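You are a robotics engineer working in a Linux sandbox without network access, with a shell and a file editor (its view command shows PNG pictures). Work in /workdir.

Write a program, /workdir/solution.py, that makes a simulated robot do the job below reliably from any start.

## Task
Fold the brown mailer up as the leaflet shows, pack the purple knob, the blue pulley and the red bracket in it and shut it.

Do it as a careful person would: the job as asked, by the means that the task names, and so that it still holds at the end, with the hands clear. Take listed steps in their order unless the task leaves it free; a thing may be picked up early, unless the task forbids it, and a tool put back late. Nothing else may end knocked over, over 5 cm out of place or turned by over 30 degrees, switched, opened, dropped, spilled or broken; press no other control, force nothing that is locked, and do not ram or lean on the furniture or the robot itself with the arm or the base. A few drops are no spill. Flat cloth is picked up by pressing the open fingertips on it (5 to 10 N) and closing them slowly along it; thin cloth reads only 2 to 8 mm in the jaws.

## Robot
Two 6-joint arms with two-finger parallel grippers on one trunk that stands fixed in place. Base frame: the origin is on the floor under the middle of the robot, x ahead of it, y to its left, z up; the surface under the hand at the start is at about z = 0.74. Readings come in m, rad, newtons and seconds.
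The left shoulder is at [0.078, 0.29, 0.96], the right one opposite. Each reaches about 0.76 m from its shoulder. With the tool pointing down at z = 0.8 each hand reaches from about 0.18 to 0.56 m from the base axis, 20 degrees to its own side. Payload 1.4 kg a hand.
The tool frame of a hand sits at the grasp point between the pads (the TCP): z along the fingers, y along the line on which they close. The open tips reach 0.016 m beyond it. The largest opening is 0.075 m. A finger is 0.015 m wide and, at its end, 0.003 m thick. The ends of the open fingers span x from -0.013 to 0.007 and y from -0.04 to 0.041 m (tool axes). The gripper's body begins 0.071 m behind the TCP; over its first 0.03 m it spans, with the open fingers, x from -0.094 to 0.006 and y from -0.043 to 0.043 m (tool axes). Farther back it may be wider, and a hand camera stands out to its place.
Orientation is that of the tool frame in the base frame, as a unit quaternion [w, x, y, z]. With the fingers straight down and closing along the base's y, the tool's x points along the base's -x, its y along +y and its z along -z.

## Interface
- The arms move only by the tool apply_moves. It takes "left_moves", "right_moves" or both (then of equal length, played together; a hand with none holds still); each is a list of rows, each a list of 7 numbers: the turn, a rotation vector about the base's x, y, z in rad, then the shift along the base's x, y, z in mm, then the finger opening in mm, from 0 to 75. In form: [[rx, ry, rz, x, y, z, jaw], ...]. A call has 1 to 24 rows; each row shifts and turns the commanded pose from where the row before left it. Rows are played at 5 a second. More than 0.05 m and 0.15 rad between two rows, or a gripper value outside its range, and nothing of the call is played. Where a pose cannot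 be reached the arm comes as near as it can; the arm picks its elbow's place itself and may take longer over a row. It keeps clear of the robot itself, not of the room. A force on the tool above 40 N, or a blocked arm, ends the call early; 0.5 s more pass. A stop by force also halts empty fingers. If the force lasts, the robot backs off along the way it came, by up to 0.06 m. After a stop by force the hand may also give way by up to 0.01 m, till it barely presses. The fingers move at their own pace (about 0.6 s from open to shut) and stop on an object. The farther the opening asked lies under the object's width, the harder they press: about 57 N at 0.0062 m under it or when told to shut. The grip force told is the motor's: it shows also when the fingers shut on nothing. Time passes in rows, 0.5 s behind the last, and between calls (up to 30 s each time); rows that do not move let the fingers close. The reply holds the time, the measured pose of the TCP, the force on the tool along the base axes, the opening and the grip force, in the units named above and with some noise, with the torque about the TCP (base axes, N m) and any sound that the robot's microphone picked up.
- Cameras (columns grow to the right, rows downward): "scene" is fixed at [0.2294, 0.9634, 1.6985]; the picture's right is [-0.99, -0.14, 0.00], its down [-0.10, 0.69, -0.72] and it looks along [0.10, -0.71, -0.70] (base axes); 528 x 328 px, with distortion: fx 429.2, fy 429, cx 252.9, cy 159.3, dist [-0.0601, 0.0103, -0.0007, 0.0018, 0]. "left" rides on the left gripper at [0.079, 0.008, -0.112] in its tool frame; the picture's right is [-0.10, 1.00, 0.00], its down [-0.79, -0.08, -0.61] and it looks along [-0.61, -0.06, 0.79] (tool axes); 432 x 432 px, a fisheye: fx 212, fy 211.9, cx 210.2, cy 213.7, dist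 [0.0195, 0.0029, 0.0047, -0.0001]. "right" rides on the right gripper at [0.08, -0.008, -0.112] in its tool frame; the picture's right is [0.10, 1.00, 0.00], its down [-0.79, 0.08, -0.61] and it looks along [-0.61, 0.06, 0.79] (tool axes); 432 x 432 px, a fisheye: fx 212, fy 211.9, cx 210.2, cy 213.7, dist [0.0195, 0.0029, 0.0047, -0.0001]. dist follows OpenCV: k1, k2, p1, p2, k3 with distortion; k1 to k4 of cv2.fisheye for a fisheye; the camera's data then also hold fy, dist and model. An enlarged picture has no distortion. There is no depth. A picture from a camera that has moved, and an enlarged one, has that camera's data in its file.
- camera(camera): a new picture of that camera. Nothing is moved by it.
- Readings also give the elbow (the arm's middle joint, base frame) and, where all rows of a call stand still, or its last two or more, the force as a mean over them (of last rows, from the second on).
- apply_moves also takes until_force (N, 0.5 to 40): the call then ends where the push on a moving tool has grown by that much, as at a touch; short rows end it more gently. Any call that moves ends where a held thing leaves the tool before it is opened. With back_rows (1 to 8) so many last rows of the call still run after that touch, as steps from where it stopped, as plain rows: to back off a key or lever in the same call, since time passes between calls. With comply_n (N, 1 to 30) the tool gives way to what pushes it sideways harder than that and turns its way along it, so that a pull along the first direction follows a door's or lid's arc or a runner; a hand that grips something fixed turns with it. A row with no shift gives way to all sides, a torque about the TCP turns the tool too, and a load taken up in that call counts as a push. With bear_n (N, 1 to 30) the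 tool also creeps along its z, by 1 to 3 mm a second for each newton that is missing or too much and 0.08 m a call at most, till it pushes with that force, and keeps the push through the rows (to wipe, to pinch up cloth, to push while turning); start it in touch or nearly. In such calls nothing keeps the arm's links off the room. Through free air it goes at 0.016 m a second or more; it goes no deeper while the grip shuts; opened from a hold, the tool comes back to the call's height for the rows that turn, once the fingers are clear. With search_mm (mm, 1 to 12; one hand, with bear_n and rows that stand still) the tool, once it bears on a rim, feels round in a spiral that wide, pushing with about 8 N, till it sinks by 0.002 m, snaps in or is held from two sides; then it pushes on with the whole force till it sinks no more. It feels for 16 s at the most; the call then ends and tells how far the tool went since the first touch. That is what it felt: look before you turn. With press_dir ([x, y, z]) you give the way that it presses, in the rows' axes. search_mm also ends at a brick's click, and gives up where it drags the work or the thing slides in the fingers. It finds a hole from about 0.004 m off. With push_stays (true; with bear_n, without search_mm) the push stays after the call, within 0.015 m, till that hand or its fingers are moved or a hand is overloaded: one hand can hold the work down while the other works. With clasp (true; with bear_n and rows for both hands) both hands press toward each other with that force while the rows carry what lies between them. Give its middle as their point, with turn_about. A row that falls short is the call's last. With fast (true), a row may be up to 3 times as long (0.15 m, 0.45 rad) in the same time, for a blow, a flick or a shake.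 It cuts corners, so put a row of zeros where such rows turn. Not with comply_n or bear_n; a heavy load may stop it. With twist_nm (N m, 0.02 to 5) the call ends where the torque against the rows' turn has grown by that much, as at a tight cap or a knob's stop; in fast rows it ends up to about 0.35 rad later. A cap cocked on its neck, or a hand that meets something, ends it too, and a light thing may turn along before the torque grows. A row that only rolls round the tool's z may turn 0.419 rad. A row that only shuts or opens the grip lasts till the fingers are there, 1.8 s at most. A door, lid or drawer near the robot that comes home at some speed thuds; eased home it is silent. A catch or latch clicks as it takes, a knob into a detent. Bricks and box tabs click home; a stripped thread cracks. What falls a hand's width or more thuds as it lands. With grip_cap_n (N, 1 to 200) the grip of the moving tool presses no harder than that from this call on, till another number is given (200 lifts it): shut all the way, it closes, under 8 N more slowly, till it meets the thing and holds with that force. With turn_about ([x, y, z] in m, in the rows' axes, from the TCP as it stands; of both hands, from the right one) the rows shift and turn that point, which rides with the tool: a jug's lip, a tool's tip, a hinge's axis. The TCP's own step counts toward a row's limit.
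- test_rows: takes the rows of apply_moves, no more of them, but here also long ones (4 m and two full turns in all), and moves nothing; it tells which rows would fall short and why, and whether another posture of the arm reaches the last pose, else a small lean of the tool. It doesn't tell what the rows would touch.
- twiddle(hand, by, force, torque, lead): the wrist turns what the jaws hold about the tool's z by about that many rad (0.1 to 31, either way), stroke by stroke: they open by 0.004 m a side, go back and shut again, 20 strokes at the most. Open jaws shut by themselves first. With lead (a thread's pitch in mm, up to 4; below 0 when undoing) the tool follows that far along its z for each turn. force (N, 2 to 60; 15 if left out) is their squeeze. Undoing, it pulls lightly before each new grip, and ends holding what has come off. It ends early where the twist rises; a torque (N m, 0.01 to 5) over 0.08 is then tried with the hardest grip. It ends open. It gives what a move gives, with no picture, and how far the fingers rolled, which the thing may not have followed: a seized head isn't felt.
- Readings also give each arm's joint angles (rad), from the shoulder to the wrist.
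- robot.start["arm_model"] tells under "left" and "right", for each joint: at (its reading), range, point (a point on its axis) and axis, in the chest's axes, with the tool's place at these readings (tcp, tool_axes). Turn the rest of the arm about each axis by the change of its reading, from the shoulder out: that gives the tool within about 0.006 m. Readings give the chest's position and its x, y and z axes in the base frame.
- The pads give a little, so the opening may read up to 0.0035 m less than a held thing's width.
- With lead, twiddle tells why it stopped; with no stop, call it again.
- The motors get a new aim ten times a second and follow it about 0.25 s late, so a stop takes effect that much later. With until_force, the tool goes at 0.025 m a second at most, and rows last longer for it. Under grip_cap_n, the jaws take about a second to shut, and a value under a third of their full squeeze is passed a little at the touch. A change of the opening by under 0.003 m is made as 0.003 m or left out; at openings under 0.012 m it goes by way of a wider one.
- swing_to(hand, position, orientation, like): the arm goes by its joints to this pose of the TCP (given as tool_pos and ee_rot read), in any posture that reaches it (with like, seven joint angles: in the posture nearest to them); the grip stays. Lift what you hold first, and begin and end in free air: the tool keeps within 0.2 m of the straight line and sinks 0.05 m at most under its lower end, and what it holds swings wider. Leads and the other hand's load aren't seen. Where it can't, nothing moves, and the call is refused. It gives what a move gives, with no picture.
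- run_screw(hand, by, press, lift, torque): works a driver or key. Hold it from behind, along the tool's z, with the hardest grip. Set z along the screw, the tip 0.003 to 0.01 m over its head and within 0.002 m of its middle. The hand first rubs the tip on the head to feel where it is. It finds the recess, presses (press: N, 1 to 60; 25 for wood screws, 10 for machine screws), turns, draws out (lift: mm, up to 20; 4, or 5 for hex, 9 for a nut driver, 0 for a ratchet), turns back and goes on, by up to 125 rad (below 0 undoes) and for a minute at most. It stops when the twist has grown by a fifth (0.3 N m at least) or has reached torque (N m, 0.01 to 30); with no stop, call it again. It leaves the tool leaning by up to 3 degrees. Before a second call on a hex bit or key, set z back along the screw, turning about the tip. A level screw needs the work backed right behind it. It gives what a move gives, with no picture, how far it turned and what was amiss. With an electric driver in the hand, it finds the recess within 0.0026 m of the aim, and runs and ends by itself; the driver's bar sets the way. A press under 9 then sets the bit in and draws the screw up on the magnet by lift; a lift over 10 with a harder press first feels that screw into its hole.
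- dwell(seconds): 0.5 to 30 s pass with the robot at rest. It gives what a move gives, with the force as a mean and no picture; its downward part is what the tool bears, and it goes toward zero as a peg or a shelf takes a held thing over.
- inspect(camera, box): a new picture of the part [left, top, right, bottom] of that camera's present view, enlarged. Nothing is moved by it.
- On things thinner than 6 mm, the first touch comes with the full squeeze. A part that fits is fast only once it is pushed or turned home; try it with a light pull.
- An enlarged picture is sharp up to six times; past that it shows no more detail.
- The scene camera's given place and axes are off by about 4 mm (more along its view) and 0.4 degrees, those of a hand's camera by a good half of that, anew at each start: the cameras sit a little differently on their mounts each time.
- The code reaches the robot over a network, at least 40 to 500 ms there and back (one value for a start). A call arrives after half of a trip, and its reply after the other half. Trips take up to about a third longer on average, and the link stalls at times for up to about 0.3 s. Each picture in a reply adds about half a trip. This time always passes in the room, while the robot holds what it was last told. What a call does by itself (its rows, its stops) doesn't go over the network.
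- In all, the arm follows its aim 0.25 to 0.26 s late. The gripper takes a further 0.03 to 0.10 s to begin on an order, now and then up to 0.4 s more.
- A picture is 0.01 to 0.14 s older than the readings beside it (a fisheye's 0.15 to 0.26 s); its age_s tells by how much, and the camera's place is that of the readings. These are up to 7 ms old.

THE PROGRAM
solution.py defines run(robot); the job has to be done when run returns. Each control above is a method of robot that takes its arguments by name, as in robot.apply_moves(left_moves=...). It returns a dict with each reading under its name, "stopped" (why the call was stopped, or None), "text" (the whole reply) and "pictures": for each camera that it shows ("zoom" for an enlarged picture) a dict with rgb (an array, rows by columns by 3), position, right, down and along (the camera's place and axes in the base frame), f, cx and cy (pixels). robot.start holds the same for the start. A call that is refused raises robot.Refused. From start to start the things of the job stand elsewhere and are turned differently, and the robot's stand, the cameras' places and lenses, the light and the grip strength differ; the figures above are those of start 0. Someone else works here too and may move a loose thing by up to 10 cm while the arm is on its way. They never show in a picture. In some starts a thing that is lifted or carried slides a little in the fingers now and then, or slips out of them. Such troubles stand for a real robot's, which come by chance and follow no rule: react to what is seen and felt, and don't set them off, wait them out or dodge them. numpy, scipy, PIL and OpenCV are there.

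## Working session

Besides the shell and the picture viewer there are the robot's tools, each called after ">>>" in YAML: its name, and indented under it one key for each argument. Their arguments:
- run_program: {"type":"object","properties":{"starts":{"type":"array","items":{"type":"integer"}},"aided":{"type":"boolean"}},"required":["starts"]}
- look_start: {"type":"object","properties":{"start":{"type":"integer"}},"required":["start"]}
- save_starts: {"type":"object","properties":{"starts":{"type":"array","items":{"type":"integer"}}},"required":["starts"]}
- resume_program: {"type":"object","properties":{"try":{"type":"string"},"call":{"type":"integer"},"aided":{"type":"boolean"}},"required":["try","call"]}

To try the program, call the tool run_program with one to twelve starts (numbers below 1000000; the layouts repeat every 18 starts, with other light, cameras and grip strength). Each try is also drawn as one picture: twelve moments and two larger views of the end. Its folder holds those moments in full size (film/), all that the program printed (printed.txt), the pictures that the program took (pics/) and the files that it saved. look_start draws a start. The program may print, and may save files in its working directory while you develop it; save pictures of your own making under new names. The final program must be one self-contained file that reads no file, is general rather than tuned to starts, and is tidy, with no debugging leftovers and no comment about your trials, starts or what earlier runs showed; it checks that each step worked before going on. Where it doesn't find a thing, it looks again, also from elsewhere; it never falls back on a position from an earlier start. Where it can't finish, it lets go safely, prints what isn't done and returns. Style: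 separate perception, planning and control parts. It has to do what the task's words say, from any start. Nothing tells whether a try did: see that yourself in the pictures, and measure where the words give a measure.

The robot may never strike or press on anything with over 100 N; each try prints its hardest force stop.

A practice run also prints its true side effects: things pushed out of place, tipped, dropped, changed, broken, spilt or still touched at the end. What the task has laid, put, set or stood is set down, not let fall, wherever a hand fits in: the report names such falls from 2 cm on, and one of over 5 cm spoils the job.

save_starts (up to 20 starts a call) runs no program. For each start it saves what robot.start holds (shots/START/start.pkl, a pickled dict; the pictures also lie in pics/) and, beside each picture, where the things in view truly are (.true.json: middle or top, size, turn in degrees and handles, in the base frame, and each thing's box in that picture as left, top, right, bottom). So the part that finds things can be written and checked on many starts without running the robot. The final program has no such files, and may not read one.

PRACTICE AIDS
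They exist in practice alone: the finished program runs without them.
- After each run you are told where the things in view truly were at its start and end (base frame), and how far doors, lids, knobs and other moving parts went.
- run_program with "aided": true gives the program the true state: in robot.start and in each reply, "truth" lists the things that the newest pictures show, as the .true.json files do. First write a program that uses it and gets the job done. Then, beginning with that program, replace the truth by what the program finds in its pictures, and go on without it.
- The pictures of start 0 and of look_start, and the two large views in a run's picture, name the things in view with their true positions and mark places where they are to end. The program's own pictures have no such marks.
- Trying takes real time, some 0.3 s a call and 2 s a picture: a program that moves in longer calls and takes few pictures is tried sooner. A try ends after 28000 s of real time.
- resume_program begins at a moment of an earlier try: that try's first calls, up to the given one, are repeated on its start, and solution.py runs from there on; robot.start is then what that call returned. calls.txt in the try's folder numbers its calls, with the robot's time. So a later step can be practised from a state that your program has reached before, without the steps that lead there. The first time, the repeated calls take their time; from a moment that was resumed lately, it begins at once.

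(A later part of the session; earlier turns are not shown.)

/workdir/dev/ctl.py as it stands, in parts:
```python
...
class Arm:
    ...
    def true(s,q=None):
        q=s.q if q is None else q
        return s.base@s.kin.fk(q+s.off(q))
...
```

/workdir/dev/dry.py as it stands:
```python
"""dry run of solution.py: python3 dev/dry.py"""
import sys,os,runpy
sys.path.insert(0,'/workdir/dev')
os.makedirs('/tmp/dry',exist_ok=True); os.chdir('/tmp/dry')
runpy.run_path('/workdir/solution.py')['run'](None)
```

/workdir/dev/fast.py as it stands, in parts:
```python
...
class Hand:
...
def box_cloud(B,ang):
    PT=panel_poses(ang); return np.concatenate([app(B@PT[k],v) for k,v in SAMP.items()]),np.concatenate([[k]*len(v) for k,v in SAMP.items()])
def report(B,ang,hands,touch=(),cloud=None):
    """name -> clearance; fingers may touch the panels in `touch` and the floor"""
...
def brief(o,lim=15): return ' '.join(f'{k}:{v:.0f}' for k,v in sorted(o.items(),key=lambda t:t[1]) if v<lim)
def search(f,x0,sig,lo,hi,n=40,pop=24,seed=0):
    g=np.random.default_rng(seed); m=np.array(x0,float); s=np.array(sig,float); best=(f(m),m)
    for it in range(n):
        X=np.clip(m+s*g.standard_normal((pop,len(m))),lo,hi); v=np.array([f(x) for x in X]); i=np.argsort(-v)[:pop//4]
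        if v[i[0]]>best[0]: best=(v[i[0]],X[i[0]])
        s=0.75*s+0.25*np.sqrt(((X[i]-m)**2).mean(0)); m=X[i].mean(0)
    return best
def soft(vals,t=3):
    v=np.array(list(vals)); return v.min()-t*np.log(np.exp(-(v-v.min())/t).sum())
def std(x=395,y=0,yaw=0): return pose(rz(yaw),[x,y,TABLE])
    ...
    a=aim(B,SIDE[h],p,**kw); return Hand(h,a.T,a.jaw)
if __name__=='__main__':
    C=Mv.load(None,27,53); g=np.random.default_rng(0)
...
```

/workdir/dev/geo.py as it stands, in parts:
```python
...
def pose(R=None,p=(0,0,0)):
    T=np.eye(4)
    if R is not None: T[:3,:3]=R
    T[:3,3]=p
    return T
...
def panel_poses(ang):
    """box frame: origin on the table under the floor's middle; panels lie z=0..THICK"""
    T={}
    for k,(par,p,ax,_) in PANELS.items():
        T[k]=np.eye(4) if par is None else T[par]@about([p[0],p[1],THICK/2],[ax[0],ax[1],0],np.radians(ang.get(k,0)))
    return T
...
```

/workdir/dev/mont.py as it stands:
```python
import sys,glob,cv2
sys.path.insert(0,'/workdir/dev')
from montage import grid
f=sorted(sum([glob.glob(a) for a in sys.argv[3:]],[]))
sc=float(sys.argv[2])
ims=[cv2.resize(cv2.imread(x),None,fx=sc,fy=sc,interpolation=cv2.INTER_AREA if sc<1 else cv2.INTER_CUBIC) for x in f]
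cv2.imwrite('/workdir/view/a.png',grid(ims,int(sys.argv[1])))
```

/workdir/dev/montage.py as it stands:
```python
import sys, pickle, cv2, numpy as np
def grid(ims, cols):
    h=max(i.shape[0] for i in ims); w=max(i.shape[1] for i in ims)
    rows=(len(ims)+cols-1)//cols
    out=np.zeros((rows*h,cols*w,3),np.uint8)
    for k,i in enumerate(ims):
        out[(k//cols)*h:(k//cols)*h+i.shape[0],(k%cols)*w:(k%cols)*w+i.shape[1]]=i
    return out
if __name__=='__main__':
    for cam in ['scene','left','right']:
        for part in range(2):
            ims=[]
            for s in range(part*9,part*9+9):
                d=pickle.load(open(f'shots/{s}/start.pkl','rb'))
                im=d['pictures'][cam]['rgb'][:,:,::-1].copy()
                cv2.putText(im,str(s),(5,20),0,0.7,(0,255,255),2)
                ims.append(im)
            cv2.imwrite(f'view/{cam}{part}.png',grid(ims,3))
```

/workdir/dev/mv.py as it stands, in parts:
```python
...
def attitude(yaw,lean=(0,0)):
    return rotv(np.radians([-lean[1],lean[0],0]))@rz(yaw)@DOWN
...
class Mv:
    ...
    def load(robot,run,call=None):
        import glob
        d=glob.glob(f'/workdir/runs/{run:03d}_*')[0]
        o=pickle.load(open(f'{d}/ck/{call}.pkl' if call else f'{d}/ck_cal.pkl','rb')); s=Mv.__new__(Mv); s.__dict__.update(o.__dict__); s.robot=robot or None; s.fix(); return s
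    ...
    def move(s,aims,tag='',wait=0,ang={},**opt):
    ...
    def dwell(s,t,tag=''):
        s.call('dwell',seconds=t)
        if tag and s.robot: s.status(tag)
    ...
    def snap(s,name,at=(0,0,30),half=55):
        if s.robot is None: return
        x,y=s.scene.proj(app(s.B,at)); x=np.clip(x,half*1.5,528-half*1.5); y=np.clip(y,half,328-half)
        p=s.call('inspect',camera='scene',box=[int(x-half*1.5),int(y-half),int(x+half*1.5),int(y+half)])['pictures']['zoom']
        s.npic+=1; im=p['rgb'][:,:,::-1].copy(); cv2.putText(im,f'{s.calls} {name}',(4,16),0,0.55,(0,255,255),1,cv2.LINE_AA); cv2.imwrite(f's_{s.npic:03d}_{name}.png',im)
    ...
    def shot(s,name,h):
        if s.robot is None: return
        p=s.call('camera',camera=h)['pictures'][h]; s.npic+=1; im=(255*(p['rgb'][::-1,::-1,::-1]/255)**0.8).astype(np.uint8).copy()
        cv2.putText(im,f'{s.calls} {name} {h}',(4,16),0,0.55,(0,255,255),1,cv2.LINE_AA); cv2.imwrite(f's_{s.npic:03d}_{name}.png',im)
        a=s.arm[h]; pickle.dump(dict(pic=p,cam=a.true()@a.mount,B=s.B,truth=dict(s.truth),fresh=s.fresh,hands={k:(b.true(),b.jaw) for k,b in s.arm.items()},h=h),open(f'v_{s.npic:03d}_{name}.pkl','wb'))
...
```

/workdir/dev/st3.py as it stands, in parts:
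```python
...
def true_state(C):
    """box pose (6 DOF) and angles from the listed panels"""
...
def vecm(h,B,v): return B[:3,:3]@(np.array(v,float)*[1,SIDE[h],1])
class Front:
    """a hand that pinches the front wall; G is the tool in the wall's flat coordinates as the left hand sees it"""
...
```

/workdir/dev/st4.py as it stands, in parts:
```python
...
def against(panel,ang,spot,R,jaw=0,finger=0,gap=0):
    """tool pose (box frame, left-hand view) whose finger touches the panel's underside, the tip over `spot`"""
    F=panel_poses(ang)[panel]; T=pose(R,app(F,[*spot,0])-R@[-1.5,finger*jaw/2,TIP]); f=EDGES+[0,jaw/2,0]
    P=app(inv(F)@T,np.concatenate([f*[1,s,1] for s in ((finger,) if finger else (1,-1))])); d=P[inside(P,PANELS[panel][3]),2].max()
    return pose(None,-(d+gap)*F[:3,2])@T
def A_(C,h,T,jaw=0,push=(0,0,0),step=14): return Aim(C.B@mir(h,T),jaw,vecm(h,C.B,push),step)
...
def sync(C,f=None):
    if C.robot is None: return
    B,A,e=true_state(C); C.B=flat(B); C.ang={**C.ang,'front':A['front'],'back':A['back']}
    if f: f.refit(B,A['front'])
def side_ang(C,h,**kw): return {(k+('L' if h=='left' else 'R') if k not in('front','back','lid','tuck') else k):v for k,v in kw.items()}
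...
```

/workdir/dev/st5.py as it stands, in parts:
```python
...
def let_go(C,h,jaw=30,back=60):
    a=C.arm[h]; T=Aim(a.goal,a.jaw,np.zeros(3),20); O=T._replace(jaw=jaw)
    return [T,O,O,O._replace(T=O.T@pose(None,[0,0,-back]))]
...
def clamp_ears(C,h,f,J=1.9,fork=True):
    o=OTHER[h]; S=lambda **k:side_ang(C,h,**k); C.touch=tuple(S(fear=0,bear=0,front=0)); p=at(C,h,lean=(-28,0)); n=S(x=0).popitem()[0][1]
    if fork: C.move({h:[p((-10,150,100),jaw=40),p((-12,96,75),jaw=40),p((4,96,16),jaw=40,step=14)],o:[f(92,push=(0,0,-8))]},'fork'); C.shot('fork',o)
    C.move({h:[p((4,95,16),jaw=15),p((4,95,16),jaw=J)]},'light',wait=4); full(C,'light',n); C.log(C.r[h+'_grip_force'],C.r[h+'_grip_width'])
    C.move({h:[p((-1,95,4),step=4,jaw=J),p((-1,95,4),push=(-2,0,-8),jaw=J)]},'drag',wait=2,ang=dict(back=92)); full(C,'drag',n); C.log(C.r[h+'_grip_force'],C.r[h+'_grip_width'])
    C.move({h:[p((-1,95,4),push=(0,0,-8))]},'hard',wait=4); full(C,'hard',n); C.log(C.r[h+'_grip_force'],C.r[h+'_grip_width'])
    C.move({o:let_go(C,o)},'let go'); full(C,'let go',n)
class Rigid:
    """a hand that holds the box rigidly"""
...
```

View /workdir/runs/053_start13/film.png

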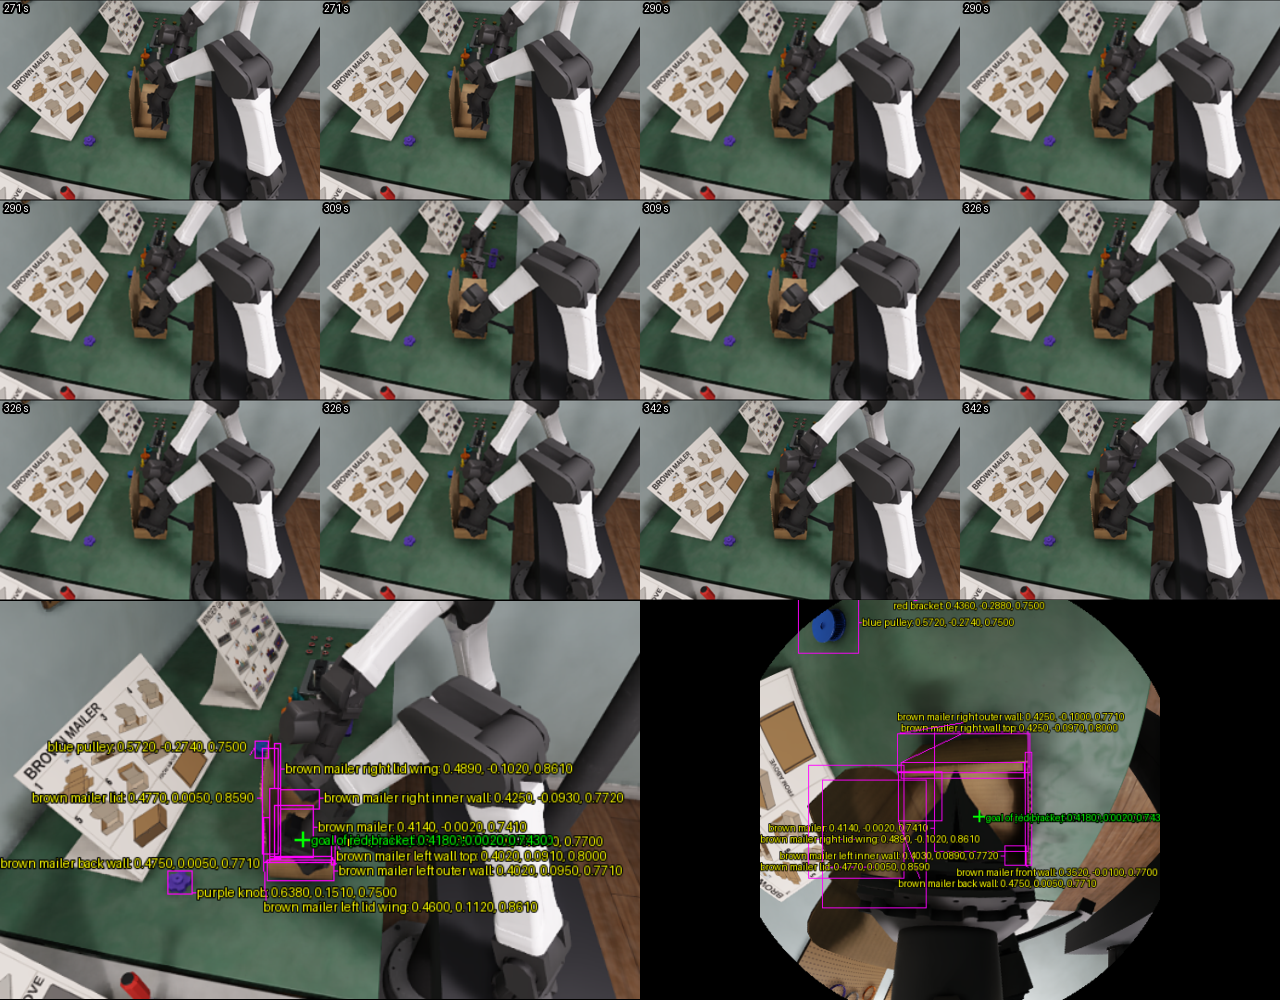

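```bash
cd /workdir
cat dev/o_ear.py; cat > dev/o_lid.py <<'E'
from st5 import *
from fast import *
BASE=dict(front=88.7,back=88.7,**{k+n:v for n in 'LR' for k,v in dict(fear=90,bear=90,outer=90,top=83,inner=97).items()})
def H(B,h,T,J): return Hand(h,B@mir(h,T),J)
def score(o): return soft([min(v,40)*(1.5 if 'joint' in k else 1)-(10 if k[:2]=='hh' else 15 if 'plat' in k else 0) for k,v in o.items() if v<45]+[40])
def best(f,x0,sig,lo,hi,tag,n=14):
    v,x=search(lambda x:score(f(x)),x0,sig,lo,hi,n=n,pop=16); print(tag,round(v),np.round(x),brief(f(x),22)[:150]); return x
def merge(os_):
    o={}
    for i,d in enumerate(os_):
        for k,v in d.items():
            if v<o.get(k,1e9): o[k]=v
    return o
if __name__=='__main__':
  for X in (350,395):
    B=std(X,0); print('X',X)
    # V2 tuck pinch
    for sg in (1,-1):
        def f(x):
            R=ry(90)@rx(-x[0])@rz(90*sg)@DOWN; G=pose(R,np.array([238.6+28,60,1.4])-R@[-1.5,0,TIP]); out=[]
            for t in (0,45,90,132):
                A=dict(BASE,tuck=t); out.append(report(B,A,[H(B,'left',panel_poses(A)['tuck']@G,0 if t else 30)],touch=('tuck',)))
            return merge(out)
        best(f,[55],[15],[20],[90],f'V2 {sg}',n=5)
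    # wing cage
    for sg in (1,-1):
      for w,J in ((-10,56),(45,56),(90,56),(125,45),(160,22)):
        A=dict(BASE,wingL=w,tuck=76); cl=box_cloud(B,A)
        def f(x):
            T=against('wingL',A,(119+x[3],87+38),attitude(90*sg+x[0],x[1:3]),J,sg); return report(B,A,[H(B,'left',T,J)],touch=('wingL',)+(('lid',) if w>120 else ()),cloud=cl)
        best(f,[0,0,55,70],[8,8,10,5],[-15,-20,35,58],[15,20,85,85],f'wing {sg} w{w}',n=6)
E
cd dev; time python3 o_lid.py
```

```text
import sys; sys.path.insert(0,'/workdir/dev')
from st5 import *
from fast import *
B=std(400,0); name=sys.argv[1]; ANG=[-15,20,55,90,120,152]
walls=(78,90) if name=='bear' else (90,)
CL={(w,a):box_cloud(B,{'front':90,'back':w,'fearL':88,name+'L':a}) for w in walls for a in ANG}
HF=Hand('right',B@mir('right',panel_poses(dict(front=90))['front']@Front(None,'right',56,22).G),2); HFP=HF.points()
def ev(x,verbose=False):
    vals=[]
    for w in walls:
        for a in ANG:
            t=(a+15)/167; y,lu,lv=x[0:3]*(1-t)*(1-t)+2*t*(1-t)*x[3:6]+t*t*x[6:9]; ang={'front':90,'back':w,name+'L':a}
            T=against(name+'L',ang,(-61.5-x[9] if name=='fear' else 61.5+x[9],95+x[10]),attitude(y,(lu,lv)))
            H=Hand('left',B@T,0); r=report(B,None,[H],touch=(name+'L',),cloud=CL[w,a])
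            if w==90: r['hh']=min(d.min() for d in H.parts(HFP).values())-15
            r['l.plat']-=25; vals+=list(r.values())
            if verbose: print(w,a,np.round([y,lu,lv]),brief(r,16))
    rot=np.abs(x[0:3]-x[3:6]).sum()+np.abs(x[3:6]-x[6:9]).sum()
    return soft(np.minimum(vals,22),2)-0.03*rot
for x0 in ([60,0,45,60,-10,45,60,-20,40,24,42],[0,0,46,-20,-22,44,-85,-20,36,22,42]) if name=='bear' else ([0,-6,14,0,-18,22,0,-14,22,28,42],[0,-10,40,0,-20,40,0,-20,30,28,42]):
    v,x=search(ev,x0,[20,8,8]*3+[3,2],[-110,-45,0]*3+[18,36],[75,15,62]*3+[34,44],n=22,pop=20); print(round(v,1),np.round(x).astype(int).tolist()); ev(x,True)
X 350
V2 1 -32 [82.] l.joint:-21 l.f+/wingL:-6 l.rail-/wingL:-1 l.rail+/wingL:-0 l.f-/lid:3 l.palm/wingL:9 l.f+/lid:18
V2 -1 -21 [90.] l.joint:-14 l.rail+/wingL:-0 l.rail-/wingL:-0 l.f-/wingL:5 l.palm/wingL:10 l.f+/lid:14
wing 1 w-10 31 [-13.  10.  59.  76.] 
wing 1 w45 28 [-8.  9. 49. 72.] 
wing 1 w90 20 [-1.  2. 47. 70.] l.joint:19 l.f-/lid:20
wing 1 w125 33 [-1. 17. 59. 66.] 
wing 1 w160 26 [-7. 10. 65. 66.] l.joint:22
wing -1 w-10 35 [-5.  5. 57. 80.] 
wing -1 w45 36 [  5. -20.  54.  63.] 
wing -1 w90 18 [ 1.  3. 74. 66.] l.joint:15 l.f+/lid:20
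wing -1 w125 19 [ 15. -12.  85.  62.] l.joint:15 l.f-/tuck:21
wing -1 w160 5 [12.  2. 85. 60.] l.f-/tuck:5 l.joint:9 l.f+/tuck:22
X 395
V2 1 -24 [82.] l.joint:-16 l.f+/wingL:-6 l.rail-/wingL:-1 l.rail+/wingL:-0 l.f-/lid:3 l.palm/wingL:9
V2 -1 -17 [90.] l.joint:-11 l.rail+/wingL:-0 l.rail-/wingL:-0 l.f-/wingL:5 l.palm/wingL:10 l.f+/lid:14
wing 1 w-10 30 [-15.   3.  59.  68.] 
wing 1 w45 28 [-8.  5. 59. 77.] 
wing 1 w90 20 [ 0.  1. 51. 64.] l.joint:19 l.f-/lid:20
wing 1 w125 34 [ 2. 14. 61. 67.] 
wing 1 w160 25 [ 2. 13. 64. 65.] l.joint:20
wing -1 w-10 35 [-8.  2. 61. 78.] 
wing -1 w45 36 [  5. -20.  54.  63.] 
wing -1 w90 19 [ 5. -7. 70. 75.] l.f+/lid:19 l.joint:21
wing -1 w125 20 [ 14. -13.  85.  59.] l.joint:16
wing -1 w160 5 [12.  2. 85. 60.] l.f-/tuck:5 l.joint:8 l.f+/tuck:22
real	0m6.585s
user	0m6.591s
sys	0m0.066s
```

```bash
cd /workdir/dev; cat > o_lid2.py <<'E'
from o_lid import *
def lidhold(B,A,x):
    R=attitude(90,x[:2]); return H(B,'right',pose(R,app(panel_poses(A)['lid'],[119+x[2],66,1.4])-R@[-1.5,0,TIP]),3)
for X in (350,395):
  B=std(X,0); print('X',X)
  hx=best(lambda x:report(B,BASE,[lidhold(B,BASE,x)],touch=('lid','wingR','tuck')),[0,60,85],[3,8,5],[-2,45,80],[2,80,95],'hold',n=4); HA=lidhold(B,BASE,hx)
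  for sg in (1,-1):
    for t,J in ((-10,50),(45,50),(90,50),(132,40)):
        A=dict(BASE,tuck=t); cl=box_cloud(B,A)
        def f(x):
            T=against('tuck',A,(238.6+36,x[3]),attitude(90*sg+x[0],x[1:3]),J,sg); return report(B,A,[H(B,'left',T,J),HA],touch=('tuck','lid','wingR'),cloud=cl)
        best(f,[0,0,35,10],[4,5,12,8],[-8,-8,0,-20],[8,12,65,30],f'tuck {sg} t{t}',n=6)
E
time python3 o_lid2.py
```

```text
X 350
hold 18 [ 2. 45. 95.] r.joint:13
tuck 1 t-10 18 [-8. 12. 44. 25.] r.joint:13 l.joint:20
tuck 1 t45 18 [-8. 12. 38. 30.] r.joint:13 l.joint:18
tuck 1 t90 17 [-8. 12. 31. 30.] r.joint:13 l.joint:15
tuck 1 t132 14 [-8.  7. 25. 30.] l.joint:12 r.joint:13 l.f+/wingL:18 l.f-/wingL:22
tuck -1 t-10 18 [-5. -8. 28. 28.] r.joint:13
tuck -1 t45 18 [ 1. -8. 33. 16.] r.joint:13
tuck -1 t90 18 [ 1. -1. 43. 11.] r.joint:13
tuck -1 t132 18 [-3. -6. 28. 10.] r.joint:13
X 395
hold 20 [ 2. 45. 95.] r.joint:14
tuck 1 t-10 20 [-8.  2. 40. 30.] r.joint:14 l.joint:17
tuck 1 t45 20 [-8.  8. 39. 30.] r.joint:14 l.joint:18
tuck 1 t90 19 [-8.  9. 32. 30.] r.joint:14 l.joint:17
tuck 1 t132 16 [-8.  8. 22. 30.] l.joint:14 r.joint:14 l.f+/wingL:19
tuck -1 t-10 20 [-4. -4. 47. 30.] r.joint:14
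tuck -1 t45 20 [-3. -6. 42. 29.] r.joint:14
tuck -1 t90 20 [ 0. -8. 39. 21.] r.joint:14
tuck -1 t132 20 [-5. -7. 32. 18.] r.joint:14
real	0m6.511s
user	0m6.662s
sys	0m0.052s
```

```bash
cd /workdir/dev; cat > st6.py <<'E'
from st5 import *
def att2(yaw,lu,lv): return ry(-lu)@rx(-lv)@rz(yaw)@DOWN
def lidlog(C,tag):
    if C.robot: B,a,e=true_state(C); D=inv(C.B)@B; C.log('  >',tag,' '.join(f'{k}={a[k]:.1f}' for k in('back','lid','tuck','wingL','wingR')),np.round(D[:3,3]).tolist(),np.round(np.degrees(vec(D[:3,:3]))).tolist())
def shifted(C,h,A,d,step=30): return A._replace(T=pose(None,vecm(h,C.B,d))@A.T,push=np.zeros(3),step=step)
def lid_hold(C,h):
    W=dict(back=C.ang['back'],lid=C.ang.get('lid',0)); R=att2(86,0,48); T=pose(R,app(panel_poses(W)['lid'],[119+85,66,1.4])-R@[-1.5,0,TIP])
    k=lambda back,J,F=0,step=20:A_(C,h,T@pose(None,[0,0,-back]),J,(0,0,-F),step)
    C.touch=('lid',)+tuple(side_ang(C,h,wing=0))
    C.move({h:[shifted(C,h,k(75,50),(-70,40,0)),shifted(C,h,k(75,50),(0,25,0)),k(0,50)]},'lidfork')
    C.move({h:[k(0,12),k(0,0),k(0,0),k(0,0,7)]},'lidhold',wait=2); lidlog(C,'held'); C.keep=C.touch
    return k
def tuck(C,h,top=132,wait=30):
    W=dict(back=C.ang['back'],lid=C.ang.get('lid',0)); C.touch=C.keep+('tuck',)
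    def k(t,F=0,J=50,gap=0,step=12):
        A=dict(W,tuck=t); return A_(C,h,against('tuck',A,(238.6+np.interp(t,[60,130],[36,40]),22),att2(84,np.interp(t,[0,130],[4,6]),np.interp(t,[0,130],[40,26])),J,1,gap),J,F*panel_poses(A)['tuck'][:3,2],step)
    s=k(0,gap=14,step=25)
    C.move({h:[shifted(C,h,s,(-90,90,30)),shifted(C,h,s,(0,90,30)),s]},'t0')
    C.move({h:[k(0),k(20,1.5),k(40,2.5),k(60,3),k(80,4),k(98,4.5)]},'t98',ang=dict(tuck=98)); lidlog(C,'98')
    E=k(top,0,J=38); C.move({h:[k(112,4,J=48),k(124,3,J=42),E]},'tover',ang=dict(tuck=top),wait=2); lidlog(C,'over'); C.dwell(6); lidlog(C,'over')
    C.move({h:[k(112,0,J=48),k(90),k(70),shifted(C,h,k(70),(0,60,10))]},'toff',ang=dict(tuck=76)); lidlog(C,'off')
def wing(C,h,J=22):
    W=dict(back=C.ang['back'],lid=C.ang.get('lid',0)); S=lambda **k:side_ang(C,h,**k); C.touch=C.keep+tuple(S(wing=0,lid=0))
    def k(w,F=0,J=60,gap=0,step=12):
        A=dict(W,wingL=w); return A_(C,h,against('wingL',A,(119+68,87+np.interp(w,[90,150],[36,52])),att2(86,np.interp(w,[90,150],[2,8]),np.interp(w,[90,150],[54,62])),J,1,gap),J,F*panel_poses(A)['wingL'][:3,2],step)
    s=k(0,gap=14,step=25); w0=C.ang.get(tuple(S(wing=0))[0],0)
    C.move({h:[shifted(C,h,s,(-10,50,40)),shifted(C,h,s,(0,40,20)),s]},'w0')
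    C.move({h:[k(0),k(20,1),k(40,1.5),k(60,2),k(80,2.5),k(100,3),k(120,3,J=54)]},'w120',ang=S(wing=120)); lidlog(C,'120')
    C.move({h:[k(138,2,J=42),k(150,1,J=32),k(160,0,J=J)]},'wover',ang=S(wing=160),wait=2); lidlog(C,'over'); C.dwell(6); lidlog(C,'over')
    C.move({h:[k(140,J=42),k(115,J=56),k(90),shifted(C,h,k(90),(0,40,15))]},'woff',ang=S(wing=90)); lidlog(C,'off')
def grab_front(C,h):
    f=Front(C,h,30,22); C.touch=C.touch+('front',); a=C.ang['front']
    C.move({h:[shifted(C,h,f(a,jaw=40,back=60),(0,130,40)),f(a,jaw=40,back=60,step=30),f(a,jaw=40)]},'ffork'); C.move({h:[f(a,jaw=12),f(a),f(a),f(a,push=(0,0,-10))]},'fgrab',wait=2); C.keep=('front',)
    return f
def backstop(C,h,v=10):
    R=att2(0,-8,58); C.touch=('back','lid','tuck')
    k=lambda gap,step=20:A_(C,h,against('back',dict(back=C.ang['back']),(61.5+24,v),R,gap=gap),0,step=step)
    C.move({h:[shifted(C,h,k(20),(-20,150,70)),shifted(C,h,k(20),(0,130,50)),shifted(C,h,k(20),(0,100,10)),k(20),k(1,8)]},'stop')
def close(C,h,v=-10,top=116):
    b=C.ang['back']; t0=C.ang['tuck']; C.touch=('back','lid','tuck')
    def k(L,t,lu,J=50,F=0,gap=0,step=10):
        A=dict(back=b,lid=L,tuck=t); return A_(C,h,against('tuck',A,(238.6+28,v),att2(-90,lu,24),J,-1,gap),J,F*panel_poses(A)['tuck'][:3,2],step)
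    def p(L,F=0,up=0,step=8):
        A=dict(back=b,lid=L); R=att2(-90,0,24); return A_(C,h,against('lid',A,(119+76,v),R,68,1,up),68,(0,0,-F),step)
    def go(aims,tag,**ang): C.move({h:aims},tag,ang=ang); lidlog(C,tag)
    s=k(0,t0,0,gap=25,step=30)
    go([shifted(C,h,s,(-110,30,-30)),shifted(C,h,s,(-50,10,0)),s],'c0')
    go([k(0,t0,0),k(12,t0,0,F=1),k(25,t0+3,0,F=2),k(38,t0+6,0,F=3)],'c38',lid=38)
    go([k(48,t0+10,0,F=3),k(52,100,0,F=4),k(53,top,0,J=46,F=6)],'c53',lid=53,tuck=top)
    go([k(62,top,10,J=47,F=6),k(71,top-2,20,J=47,F=6)],'c71',lid=71)
    go([p(72,3)],'rel',tuck=98)
    go([p(80,5),p(90,6),p(91,14),p(91,14),p(91,14)],'shut',lid=91,tuck=88); C.dwell(5); lidlog(C,'held')
    go([p(91),p(91,up=40)],'up'); C.dwell(5); lidlog(C,'free')
E
cd ..; cat > solution.py <<'E'
import sys; sys.path.insert(0,'/workdir/dev')
from st6 import *
def run(robot):
    C=Mv.load(robot,53,213); a,b='left','right'; C.ang.update(back=88.5,front=88.7,lid=0,topR=83,innerR=97)
    C.move({a:let_go(C,a),b:[at(C,b,yaw=20,lean=(0,30))((-30,150,160))]},'free'); sync(C)
    k=lid_hold(C,a)
    tuck(C,b); wing(C,b)
    f=grab_front(C,b)
    C.move({a:[k(0,0),k(0,50),k(0,50),k(75,50)]},'lidfree'); sync(C); wing(C,a)
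    backstop(C,a)
    C.move({b:let_go(C,b,36,50)},'free'); close(C,b); C.snap('end'); C.shot('end',b)
E
python3 dev/dry.py
```

```text
free n16 r.palm/tuck:2@4
   IK lean right (8, array([ 4., 59., 30., 85., 47., 92.]))
   IK lean right (2, array([14., 66., 21., 85., 49., 99.]))
   IK lean right (6, array([-5., 68., 37., 85., 34., 78.]))
   IK lean right (9, array([ 1., 58., 55., 85., 45., 15.]))
w120 n14 l.joint:5@13
   IK lean left (2, array([ 13.,  36., 117., -12.,  35., 115.]))
wover n6 l.joint:2@2
woff n7 l.joint:2@0
stop n26 l.rail-/outerL:0@25 r.f-/front:3@0 l.cam/wingL:7@25 l.rail+/back:8@24
free n8 l.rail-/outerL:0@0 r.f-/front:3@0 l.cam/wingL:7@0
   IK lean right (9, array([ 30.,  58.,  23.,  85.,  66., -58.]))
c0 n9 l.rail-/outerL:0@0 l.cam/wingL:7@0
   IK lean right (8, array([ 30.,  58.,  24.,  85.,  66., -59.]))
c38 n14 l.rail-/outerL:0@0 l.cam/wingL:7@10
c53 n6 l.rail-/outerL:0@0 l.cam/lid:7@5
c71 n4 l.rail-/outerL:0@0 l.cam/wingL:10@0
rel n4 l.rail-/outerL:0@0
shut n8 l.rail-/outerL:0@0
up n8 l.rail-/outerL:0@0
```

```bash
cd /workdir; python3 - <<'E'
s=open('dev/st6.py').read()
s=s.replace("att2(86,np.interp(w,[90,150],[2,8]),np.interp(w,[90,150],[54,62]))","att2(84,np.interp(w,[90,150],[2,9]),np.interp(w,[90,150],[54,56]))")
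s=s.replace("R=att2(0,-8,58)","R=att2(0,-10,55)").replace("(61.5+24,v)","(61.5+34,v)")
s=s.replace("s=k(0,t0,0,gap=25,step=30)","s=k(0,t0,8,gap=20,step=30)").replace("k(0,t0,0),k(12,t0,0,F=1),k(25,t0+3,0,F=2)","k(0,t0,8),k(12,t0,5,F=1),k(25,t0+3,2,F=2)")
s=s.replace("[shifted(C,h,s,(-110,30,-30)),shifted(C,h,s,(-50,10,0)),s]","[shifted(C,h,s,(-130,30,-40)),shifted(C,h,s,(-90,10,10)),s]")
open('dev/st6.py','w').write(s)
E
cat > solution.py <<'E'
import sys; sys.path.insert(0,'/workdir/dev')
from st6 import *
def run(robot):
    C=Mv.load(robot,53,213); a,b='left','right'; C.ang.update(back=88.5,front=88.7,lid=0,topR=83,innerR=97)
    C.move({b:[at(C,b,yaw=-30,lean=(0,30))((-80,190,140))]},'away'); sync(C); H=Rigid(C,a); G=pose(None,[372,0,TABLE])
    C.move({a:[H(B=pose(None,[0,0,3])@C.B),H(B=pose(None,[0,0,3])@G),H(B=G)]},'placed'); C.B=G
    C.move({a:let_go(C,a)},'free'); sync(C)
    k=lid_hold(C,a)
    tuck(C,b); wing(C,b)
    f=grab_front(C,b)
    C.move({a:[k(0,0),k(0,50),k(0,50),k(75,50)]},'lidfree'); sync(C); wing(C,a)
    backstop(C,a)
    C.move({b:let_go(C,b,36,50)},'free'); close(C,b); C.snap('end'); C.shot('end',b)
E
python3 dev/dry.py
```

```text
placed n6 l.f-/front:3@5
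wover n6 r.f+/tuck:8@4 r.rail+/lid:9@4
wover n6 l.f-/tuck:8@4 l.rail+/lid:9@4
stop n25 l.rail-/outerL:1@24 r.f-/front:3@0 l.rail+/bearL:3@24 l.cam/wingL:3@24
free n8 l.rail-/outerL:1@0 r.f-/front:3@0 l.rail+/bearL:3@0 l.cam/wingL:3@0
c0 n11 l.rail-/outerL:1@0 l.rail+/bearL:3@0 l.cam/wingL:3@0
c38 n13 l.rail-/outerL:1@0 l.cam/lid:3@10 l.rail+/bearL:3@0 l.cam/wingL:3@8
c53 n6 l.rail-/outerL:1@0 l.rail+/bearL:3@0 l.cam/lid:3@2
c71 n4 l.rail-/outerL:1@0 l.rail+/bearL:3@0
rel n4 l.rail-/outerL:1@0 l.rail+/bearL:3@0
shut n8 l.rail-/outerL:1@0 l.rail+/bearL:3@0
up n8 l.rail-/outerL:1@0 l.rail+/bearL:3@0
```

```bash
cd /workdir; sed -i 's/R=att2(0,-10,55)/R=rz(-14)@att2(0,0,54)/; s/(61.5+34,v)/(61.5+30,v)/' dev/st6.py; Q=1 python3 dev/dry.py | tail -12
```

```text
w120 n14 [10, 29, 120, 8, 37, 99]
wover n6 l.f-/tuck:8@4 l.rail+/lid:9@4 [14, 30, 121, -3, 38, 105]
woff n7 [0, 31, 111, 34, 36, 81]
stop n28 r.f-/front:3@0 l.rail+/lid:7@27 [20, 60, 76, 32, 36, 8]
free n8 r.f-/front:3@0 l.rail+/lid:7@0 [39, 22, 114, 36, 71, -46]
c0 n11 l.rail+/lid:7@0 [35, 42, 51, 73, 73, -51]
c38 n13 [39, 32, 82, 56, 69, -45]
c53 n6 [40, 33, 90, 48, 69, -44]
c71 n4 [47, 24, 115, 16, 85, -43]
rel n4 [42, 31, 98, 41, 70, -42]
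shut n8 [43, 32, 102, 35, 70, -41]
up n8 [43, 28, 98, 43, 70, -41]
```

>>> resume_program:
  try: "053_start13"
  call: 213
  aided: true

```text
start 13: the program ran to its end; ended at 473 s after 66 calls; force stops 0; side effects: none; picture: runs/054_start13/film.png
truly, at the start (base frame, m): brown mailer middle [0.369, -0.002, 0.741], turned -97.0 degrees; purple knob middle [0.638, 0.151, 0.75], turned -125.0 degrees; brown mailer inside top [0.373, -0.003, 0.743], turned -97.0 degrees; blue pulley middle [0.572, -0.274, 0.75], turned 41.0 degrees; red bracket middle [0.464, -0.272, 0.75], turned 70.0 degrees; brown mailer left front ear middle [0.296, 0.13, 0.741], turned to -0.0 degrees (shut 90.0, open 0.0); brown mailer front wall middle [0.28, 0.009, 0.741], turned to 0.0 degrees (shut 90.0, open 0.0); bearing plate middle [0.37, -0.47, 0.744], turned -90.0 degrees; brown mailer left outer wall middle [0.385, 0.124, 0.741], turned to 0.0 degrees (shut 90.0, open 0.0); brown mailer left wall top middle [0.389, 0.157, 0.741], turned to 0.0 degrees (shut 90.0, open 0.0); brown mailer left inner wall middle [0.393, 0.188, 0.741], turned to 0.0 degrees (shut 90.0, open 0.0); spacer tube middle [0.456, -0.502, 0.763], turned -90.0 degrees; spacer tube middle [0.456, -0.45, 0.763], turned -90.0 degrees; brown mailer left back ear middle [0.473, 0.108, 0.741], turned to 0.0 degrees (shut 90.0, open 0.0); brown mailer right front ear middle [0.266, -0.113, 0.741], turned to -0.0 degrees (shut 90.0, open 0.0); brown mailer back wall middle [0.459, -0.013, 0.741], turned to -0.0 degrees (shut 90.0, open 0.0)
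truly, at the end (base frame, m): brown mailer middle [0.368, -0.001, 0.741], turned -91.0 degrees; purple knob middle [0.638, 0.151, 0.75], turned -125.0 degrees; brown mailer inside top [0.372, -0.001, 0.743], turned -91.0 degrees; blue pulley middle [0.572, -0.274, 0.75], turned 41.0 degrees; red bracket middle [0.436, -0.288, 0.75], turned 92.0 degrees; brown mailer back wall middle [0.43, -0.002, 0.771], turned to 89.4 degrees (shut 90.0, open 0.0); brown mailer front wall middle [0.307, 0.0, 0.77], turned to 90.2 degrees (shut 90.0, open 0.0); brown mailer lid middle [0.432, -0.002, 0.859], turned to -1.3 degrees (shut 90.0, open 0.0); brown mailer left back ear middle [0.404, 0.094, 0.77], turned to 89.5 degrees (shut 90.0, open 0.0); brown mailer left inner wall middle [0.369, 0.091, 0.772], turned to 98.0 degrees (shut 90.0, open 0.0); brown mailer left wall top middle [0.369, 0.094, 0.8], turned to 81.2 degrees (shut 90.0, open 0.0); brown mailer left outer wall middle [0.369, 0.098, 0.771], turned to 89.6 degrees (shut 90.0, open 0.0); brown mailer left lid wing middle [0.413, 0.09, 0.861], turned to 77.5 degrees (shut 90.0, open 0.0); brown mailer right wall top middle [0.367, -0.096, 0.8], turned to 82.8 degrees (shut 90.0, open 0.0); brown mailer left front ear middle [0.335, 0.095, 0.769], turned to 89.5 degrees (shut 90.0, open 0.0); brown mailer right front ear middle [0.333, -0.095, 0.769], turned to 89.5 degrees (shut 90.0, open 0.0)
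truly, parts that move: brown mailer left front ear turns from 90 (shut) to 0 (open) degrees: -0 at the start, -0 to 89.8 on the way, 89.5 at the end; brown mailer front wall turns from 90 (shut) to 0 (open) degrees: 0 at the start, 0 to 90.3 on the way, 90.2 at the end; brown mailer left outer wall turns from 90 (shut) to 0 (open) degrees: 0 at the start, 0 to 90.3 on the way, 89.6 at the end; brown mailer left wall top turns from 90 (shut) to 0 (open) degrees: 0 at the start, 0 to 82.8 on the way, 81.2 at the end; brown mailer left inner wall turns from 90 (shut) to 0 (open) degrees: 0 at the start, 0 to 98 on the way, 98 at the end; brown mailer left back ear turns from 90 (shut) to 0 (open) degrees: 0 at the start, 0 to 89.5 on the way, 89.5 at the end; brown mailer right front ear turns from 90 (shut) to 0 (open) degrees: -0 at the start, -0 to 89.6 on the way, 89.5 at the end; brown mailer back wall turns from 90 (shut) to 0 (open) degrees: -0 at the start, -0 to 91.3 on the way, 89.4 at the end
```

```bash
cd /workdir; R=$(ls -d runs/*|tail -1); cut -c1-170 $R/log.txt; python3 dev/mont.py 2 1 "$R/s_*.png"
```

```text
[215 t345] away r:e(2,-3,-2) F(-5,2,-0)  box(-0,5,0) 
[216 t347] placed l:e(4,-2,2) F(2,-2,8) w8.7  box(-38,6,-7) 
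[217 t349] free l:e(0,-1,0) F(1,1,-2) topL=81 box(3,-1,0) 
[219 t356] lidfork l:e(-3,1,-3) F(1,2,1)  box(-0,-0,0) 
[221 t358] lidhold l:e(-3,2,-6) F(-2,-1,6) w2.2 back=90 lid=3 wingL=1 box(1,2,-3) 
[221 t358]   > held back=89.5 lid=3.1 tuck=-1.1 wingL=1.2 wingR=1.4 [1.0, 2.0, 0.0] [-0.0, -0.0, -3.0]
[225 t366] t0 r:e(2,-2,-5) F(2,0,1)  box(1,2,-3) 
[227 t369] t98 r:e(24,-5,5) F(6,-1,6) r(-0,-4,-3) tuck=21 box(-0,4,-5) 
[227 t369]   > 98 back=91.1 lid=3.9 tuck=21.3 wingL=2.3 wingR=1.4 [0.0, 4.0, 1.0] [-0.0, -0.0, -5.0]
[229 t371] tover r:e(23,-3,17) F(2,-3,4) r(2,-4,-2) tuck=25 box(-0,4,-5) 
[229 t371]   > over back=91.2 lid=3.8 tuck=25.0 wingL=2.4 wingR=1.4 [0.0, 4.0, 0.0] [-0.0, -0.0, -5.0]
[230 t378]   > over back=91.2 lid=3.8 tuck=25.0 wingL=2.5 wingR=1.4 [0.0, 4.0, 0.0] [-0.0, -0.0, -5.0]
[232 t381] toff r:e(9,2,0) F(6,2,1) tuck=14 box(-1,2,-4) 
[232 t381]   > off back=91.3 lid=2.6 tuck=13.5 wingL=2.5 wingR=1.4 [-1.0, 2.0, 1.0] [-0.0, -0.0, -4.0]
[234 t383] w0 r:e(4,2,7) F(-3,-0,1) tuck=12 box(-0,1,-4) 
[236 t387] w120 r:e(22,-11,4) F(8,-6,-1) r(-1,-5,-3) wingL=4 wingR=21 box(-7,7,-6) 
[236 t387]   > 120 back=91.3 lid=2.5 tuck=11.7 wingL=3.6 wingR=21.4 [-7.0, 7.0, 0.0] [0.0, -0.0, -6.0]
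[238 t389] wover r:e(20,-12,4) F(0,-5,2) r(-0,-3,-3) wingR=23 box(-7,7,-6) 
[238 t389]   > over back=91.3 lid=2.2 tuck=11.7 wingL=3.2 wingR=22.9 [-7.0, 7.0, 0.0] [-0.0, -0.0, -6.0]
[239 t396]   > over back=91.3 lid=2.2 tuck=11.7 wingL=3.2 wingR=22.9 [-7.0, 7.0, 0.0] [-0.0, -0.0, -6.0]
[241 t399] woff r:e(7,-3,-0) F(-1,1,-2) lid=0 wingL=2 wingR=12 box(-11,-0,-5) 
[241 t399]   > off back=91.2 lid=0.5 tuck=11.7 wingL=2.4 wingR=12.3 [-11.0, -0.0, 0.0] [-0.0, -0.0, -5.0]
[245 t408] ffork r:e(-3,-3,-6) F(-1,-2,1)  box(-9,-1,-4) 
[247 t411] fgrab r:e(-3,-6,-6) F(-3,-2,9) r(-1,2,-2) w2.2  box(-4,-1,-3) 
[249 t414] lidfree l:e(-1,-1,-1) F(-2,-1,-3) wingL=4 box(-4,-1,-2) 
[251 t417] w0 l:e(-2,-1,3) F(3,1,1)  box(-0,-0,0) 
[253 t421] w120 l:e(-1,-2,0) F(2,3,0) lid=-4 wingL=113 box(-0,1,0) 
[253 t421]   > 120 back=89.2 lid=-3.8 tuck=11.7 wingL=113.4 wingR=9.6 [-0.0, 1.0, 0.0] [0.0, -0.0, 1.0]
[255 t423] wover l:e(0,4,-1) F(-3,2,1) lid=2 wingL=162 box(-0,-0,0) 
[255 t423]   > over back=89.8 lid=2.0 tuck=11.6 wingL=161.7 wingR=9.6 [0.0, 0.0, 0.0] [0.0, -0.0, 1.0]
[256 t430]   > over back=89.8 lid=2.0 tuck=11.6 wingL=161.9 wingR=9.6 [0.0, 0.0, 0.0] [0.0, -0.0, 1.0]
[258 t432] woff l:e(-1,1,0) F(-1,-1,-1) wingL=77 box(1,1,1) 
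[258 t432]   > off back=89.0 lid=-1.6 tuck=11.6 wingL=76.8 wingR=9.6 [0.0, 1.0, 0.0] [0.0, -0.0, 1.0]
[262 t440] stop l:e(1,1,-0) F(5,-1,-1) lid=-1 box(1,1,1) 
[263 t443] free r:e(4,0,0) F(1,2,-2)  box(-0,1,1) 
[264 t446] c0 r:e(1,-2,-1) F(-5,-3,-1)  box(-5,-1,3) tilt10
[264 t446]   > c0 back=89.4 lid=-1.4 tuck=10.6 wingL=77.5 wingR=9.6 [-6.0, -1.0, 11.0] [-0.0, 10.0, 3.0]
[266 t449] c38 r:e(10,-3,-8) F(3,3,1) wingR=10 box(-7,-1,3) 
[266 t449]   > c38 back=89.4 lid=-1.4 tuck=10.6 wingL=77.5 wingR=9.6 [-8.0, -2.0, 0.0] [0.0, -0.0, 4.0]
[268 t452] c53 r:e(44,3,8) F(-4,-3,-1) r(2,-8,-1)  box(-4,1,2) tilt1
[268 t452]   > c53 back=89.4 lid=-1.4 tuck=10.6 wingL=77.5 wingR=9.6 [-4.0, 0.0, 2.0] [-0.0, 1.0, 2.0]
[270 t454] c71 r:e(40,5,22) F(2,4,0) r(3,-8,-3)  box(-3,1,1) 
[270 t454]   > c71 back=89.4 lid=-1.3 tuck=10.6 wingL=77.5 wingR=9.6 [-3.0, 1.0, 0.0] [0.0, -0.0, 2.0]
[272 t456] rel r:e(-1,-8,-10) F(-4,-3,-1) r(-2,1,0)  box(-3,1,1) 
[272 t456]   > rel back=89.4 lid=-1.3 tuck=10.6 wingL=77.5 wingR=9.6 [-3.0, 1.0, 0.0] [0.0, -0.0, 2.0]
[274 t458] shut r:e(-15,-29,-38) F(0,-0,1) r(-7,3,-0)  box(-3,1,1) 
[274 t458]   > shut back=89.4 lid=-1.3 tuck=10.6 wingL=77.5 wingR=9.6 [-3.0, 1.0, -0.0] [0.0, -0.0, 2.0]
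[275 t464]   > held back=89.4 lid=-1.3 tuck=10.6 wingL=77.5 wingR=9.6 [-3.0, 1.0, -0.0] [0.0, -0.0, 2.0]
[276 t467] up r:e(4,-2,-2) F(1,-0,-2)  box(-3,1,1) 
[276 t467]   > up back=89.4 lid=-1.3 tuck=10.6 wingL=77.5 wingR=9.6 [-3.0, 1.0, 0.0] [0.0, -0.0, 2.0]
[277 t472]   > free back=89.4 lid=-1.3 tuck=10.6 wingL=77.5 wingR=9.6 [-3.0, 1.0, 0.0] [0.0, -0.0, 2.0]
```

```bash
cd /workdir; R=$(ls -d runs/*|tail -1); ls $R/film; python3 - <<'E'
import sys; sys.path.insert(0,'dev')
from st6 import *
from fast import *
for c,h,panel in ((227,'right','tuck'),(229,'right','tuck'),(236,'right','wingR'),(238,'right','wingR')):
    C=Mv.load(None,54,c); B,a,e=true_state(C); H=[Hand(k,C.arm[k].true(),1000*C.r[k+'_grip_width']) for k in HANDS]
    print(c,np.round(np.degrees(C.arm[h].q)),brief(report(B,a,H),12))
    F=B@panel_poses(a)[panel]; w=1000*C.r[h+'_grip_width']
    print([np.round(app(inv(F)@C.arm[h].true(),[0,s*w/2,z]),0).tolist() for s in(1,-1) for z in (16,-10)])
E
```

```text
00_321s.png
01_340s.png
02_340s.png
03_358s.png
04_378s.png
05_399s.png
06_399s.png
07_421s.png
08_446s.png
09_472s.png
10_472s.png
11_473s.png
227 [ 20.  29.  89.  47.  65. 112.] r.f-/tuck:-0 l.f+/wingL:2 l.f-/lid:3 r.joint:7
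[[229.0, -18.0, -51.0], [251.0, -31.0, -57.0], [241.0, -25.0, -2.0], [262.0, -38.0, -9.0]]
229 [ 21.  29.  91.  45.  66. 112.] r.f-/lid:0 l.f+/wingL:2 l.f-/lid:3 r.rail-/tuck:4 r.joint:7
[[217.0, -17.0, -37.0], [239.0, -29.0, -45.0], [228.0, -22.0, -1.0], [250.0, -34.0, -9.0]]
236 [  6.  37. 106.  22.  36. 102.] r.f-/wingR:2 l.f-/wingL:2 l.f+/wingL:3
[[201.0, -51.0, -48.0], [216.0, -71.0, -55.0], [191.0, -76.0, -2.0], [205.0, -96.0, -9.0]]
238 [ 10.  38. 107.  13.  36. 108.] r.rail-/wingR:-2 l.f-/wingL:2 r.f-/lid:3 l.f+/wingL:3 r.rail+/wingR:6 r.palm/wingR:7 r.joint:12
[[195.0, -33.0, -21.0], [209.0, -54.0, -29.0], [190.0, -44.0, -3.0], [205.0, -64.0, -10.0]]
```

```bash
cd /workdir; python3 - <<'E'
import sys; sys.path.insert(0,'dev')
from st6 import *
from fast import *
for c,h,panel in ((251,'left','wingL'),(253,'left','wingL'),(255,'left','wingL'),(256,'left','wingL'),(258,'left','wingL')):
    C=Mv.load(None,54,c); B,a,e=true_state(C); H=[Hand(k,C.arm[k].true(),1000*C.r[k+'_grip_width']) for k in HANDS]
    print(c,C.r[h+'_grip_force'],C.r[h+'_grip_width'],brief(report(B,a,H),8), 'brown mailer left lid wing' in C.fresh)
    F=B@panel_poses(a)[panel]; w=1000*C.r[h+'_grip_width']
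    print([np.round(app(inv(F)@C.arm[h].true(),[0,s*w/2,z]),0).tolist() for s in(1,-1) for z in (16,-10)])
print(C.truth['brown mailer left lid wing'])
E
R=$(ls -d runs/*|tail -1); python3 dev/mont.py 3 0.8 "$R/film/0[4-8]*.png" "$R/s_001*.png"
```

```text
251 0.1 0.0601 r.f+/front:2 r.f-/front:5 True
[[190.0, 119.0, -24.0], [205.0, 140.0, -25.0], [196.0, 111.0, -83.0], [211.0, 132.0, -84.0]]
253 0.5 0.0542 r.f+/front:2 l.f-/wingL:3 l.f+/wingL:4 r.f-/front:5 True
[[184.0, 140.0, 2.0], [198.0, 134.0, -18.0], [198.0, 93.0, 26.0], [213.0, 87.0, 6.0]]
255 0.8 0.022 l.f-/lid:1 r.f+/front:2 r.f-/front:5 l.f+/wingL:6 True
[[187.0, 137.0, -1.0], [202.0, 117.0, -10.0], [192.0, 131.0, 19.0], [206.0, 111.0, 11.0]]
256 0.4 0.022 l.f-/lid:1 r.f+/front:2 r.f-/front:5 l.f+/wingL:6 True
[[187.0, 137.0, -1.0], [202.0, 117.0, -10.0], [192.0, 132.0, 20.0], [206.0, 112.0, 11.0]]
258 0.2 0.0601 r.f+/front:2 r.f-/front:5 True
[[201.0, 137.0, -32.0], [216.0, 143.0, -52.0], [211.0, 78.0, -41.0], [226.0, 84.0, -62.0]]
{'name': 'brown mailer left lid wing', 'centre': [0.418, 0.09, 0.862], 'handles': [[0.4, 0.095, 0.876]], 'moves': 'turns', 'axis': [0.04, 0.0, 1.0], 'pivot': [0.439, 0.085, 0.858], 'now': 76.8, 'shut_open': [90.0, 0.0]}
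```

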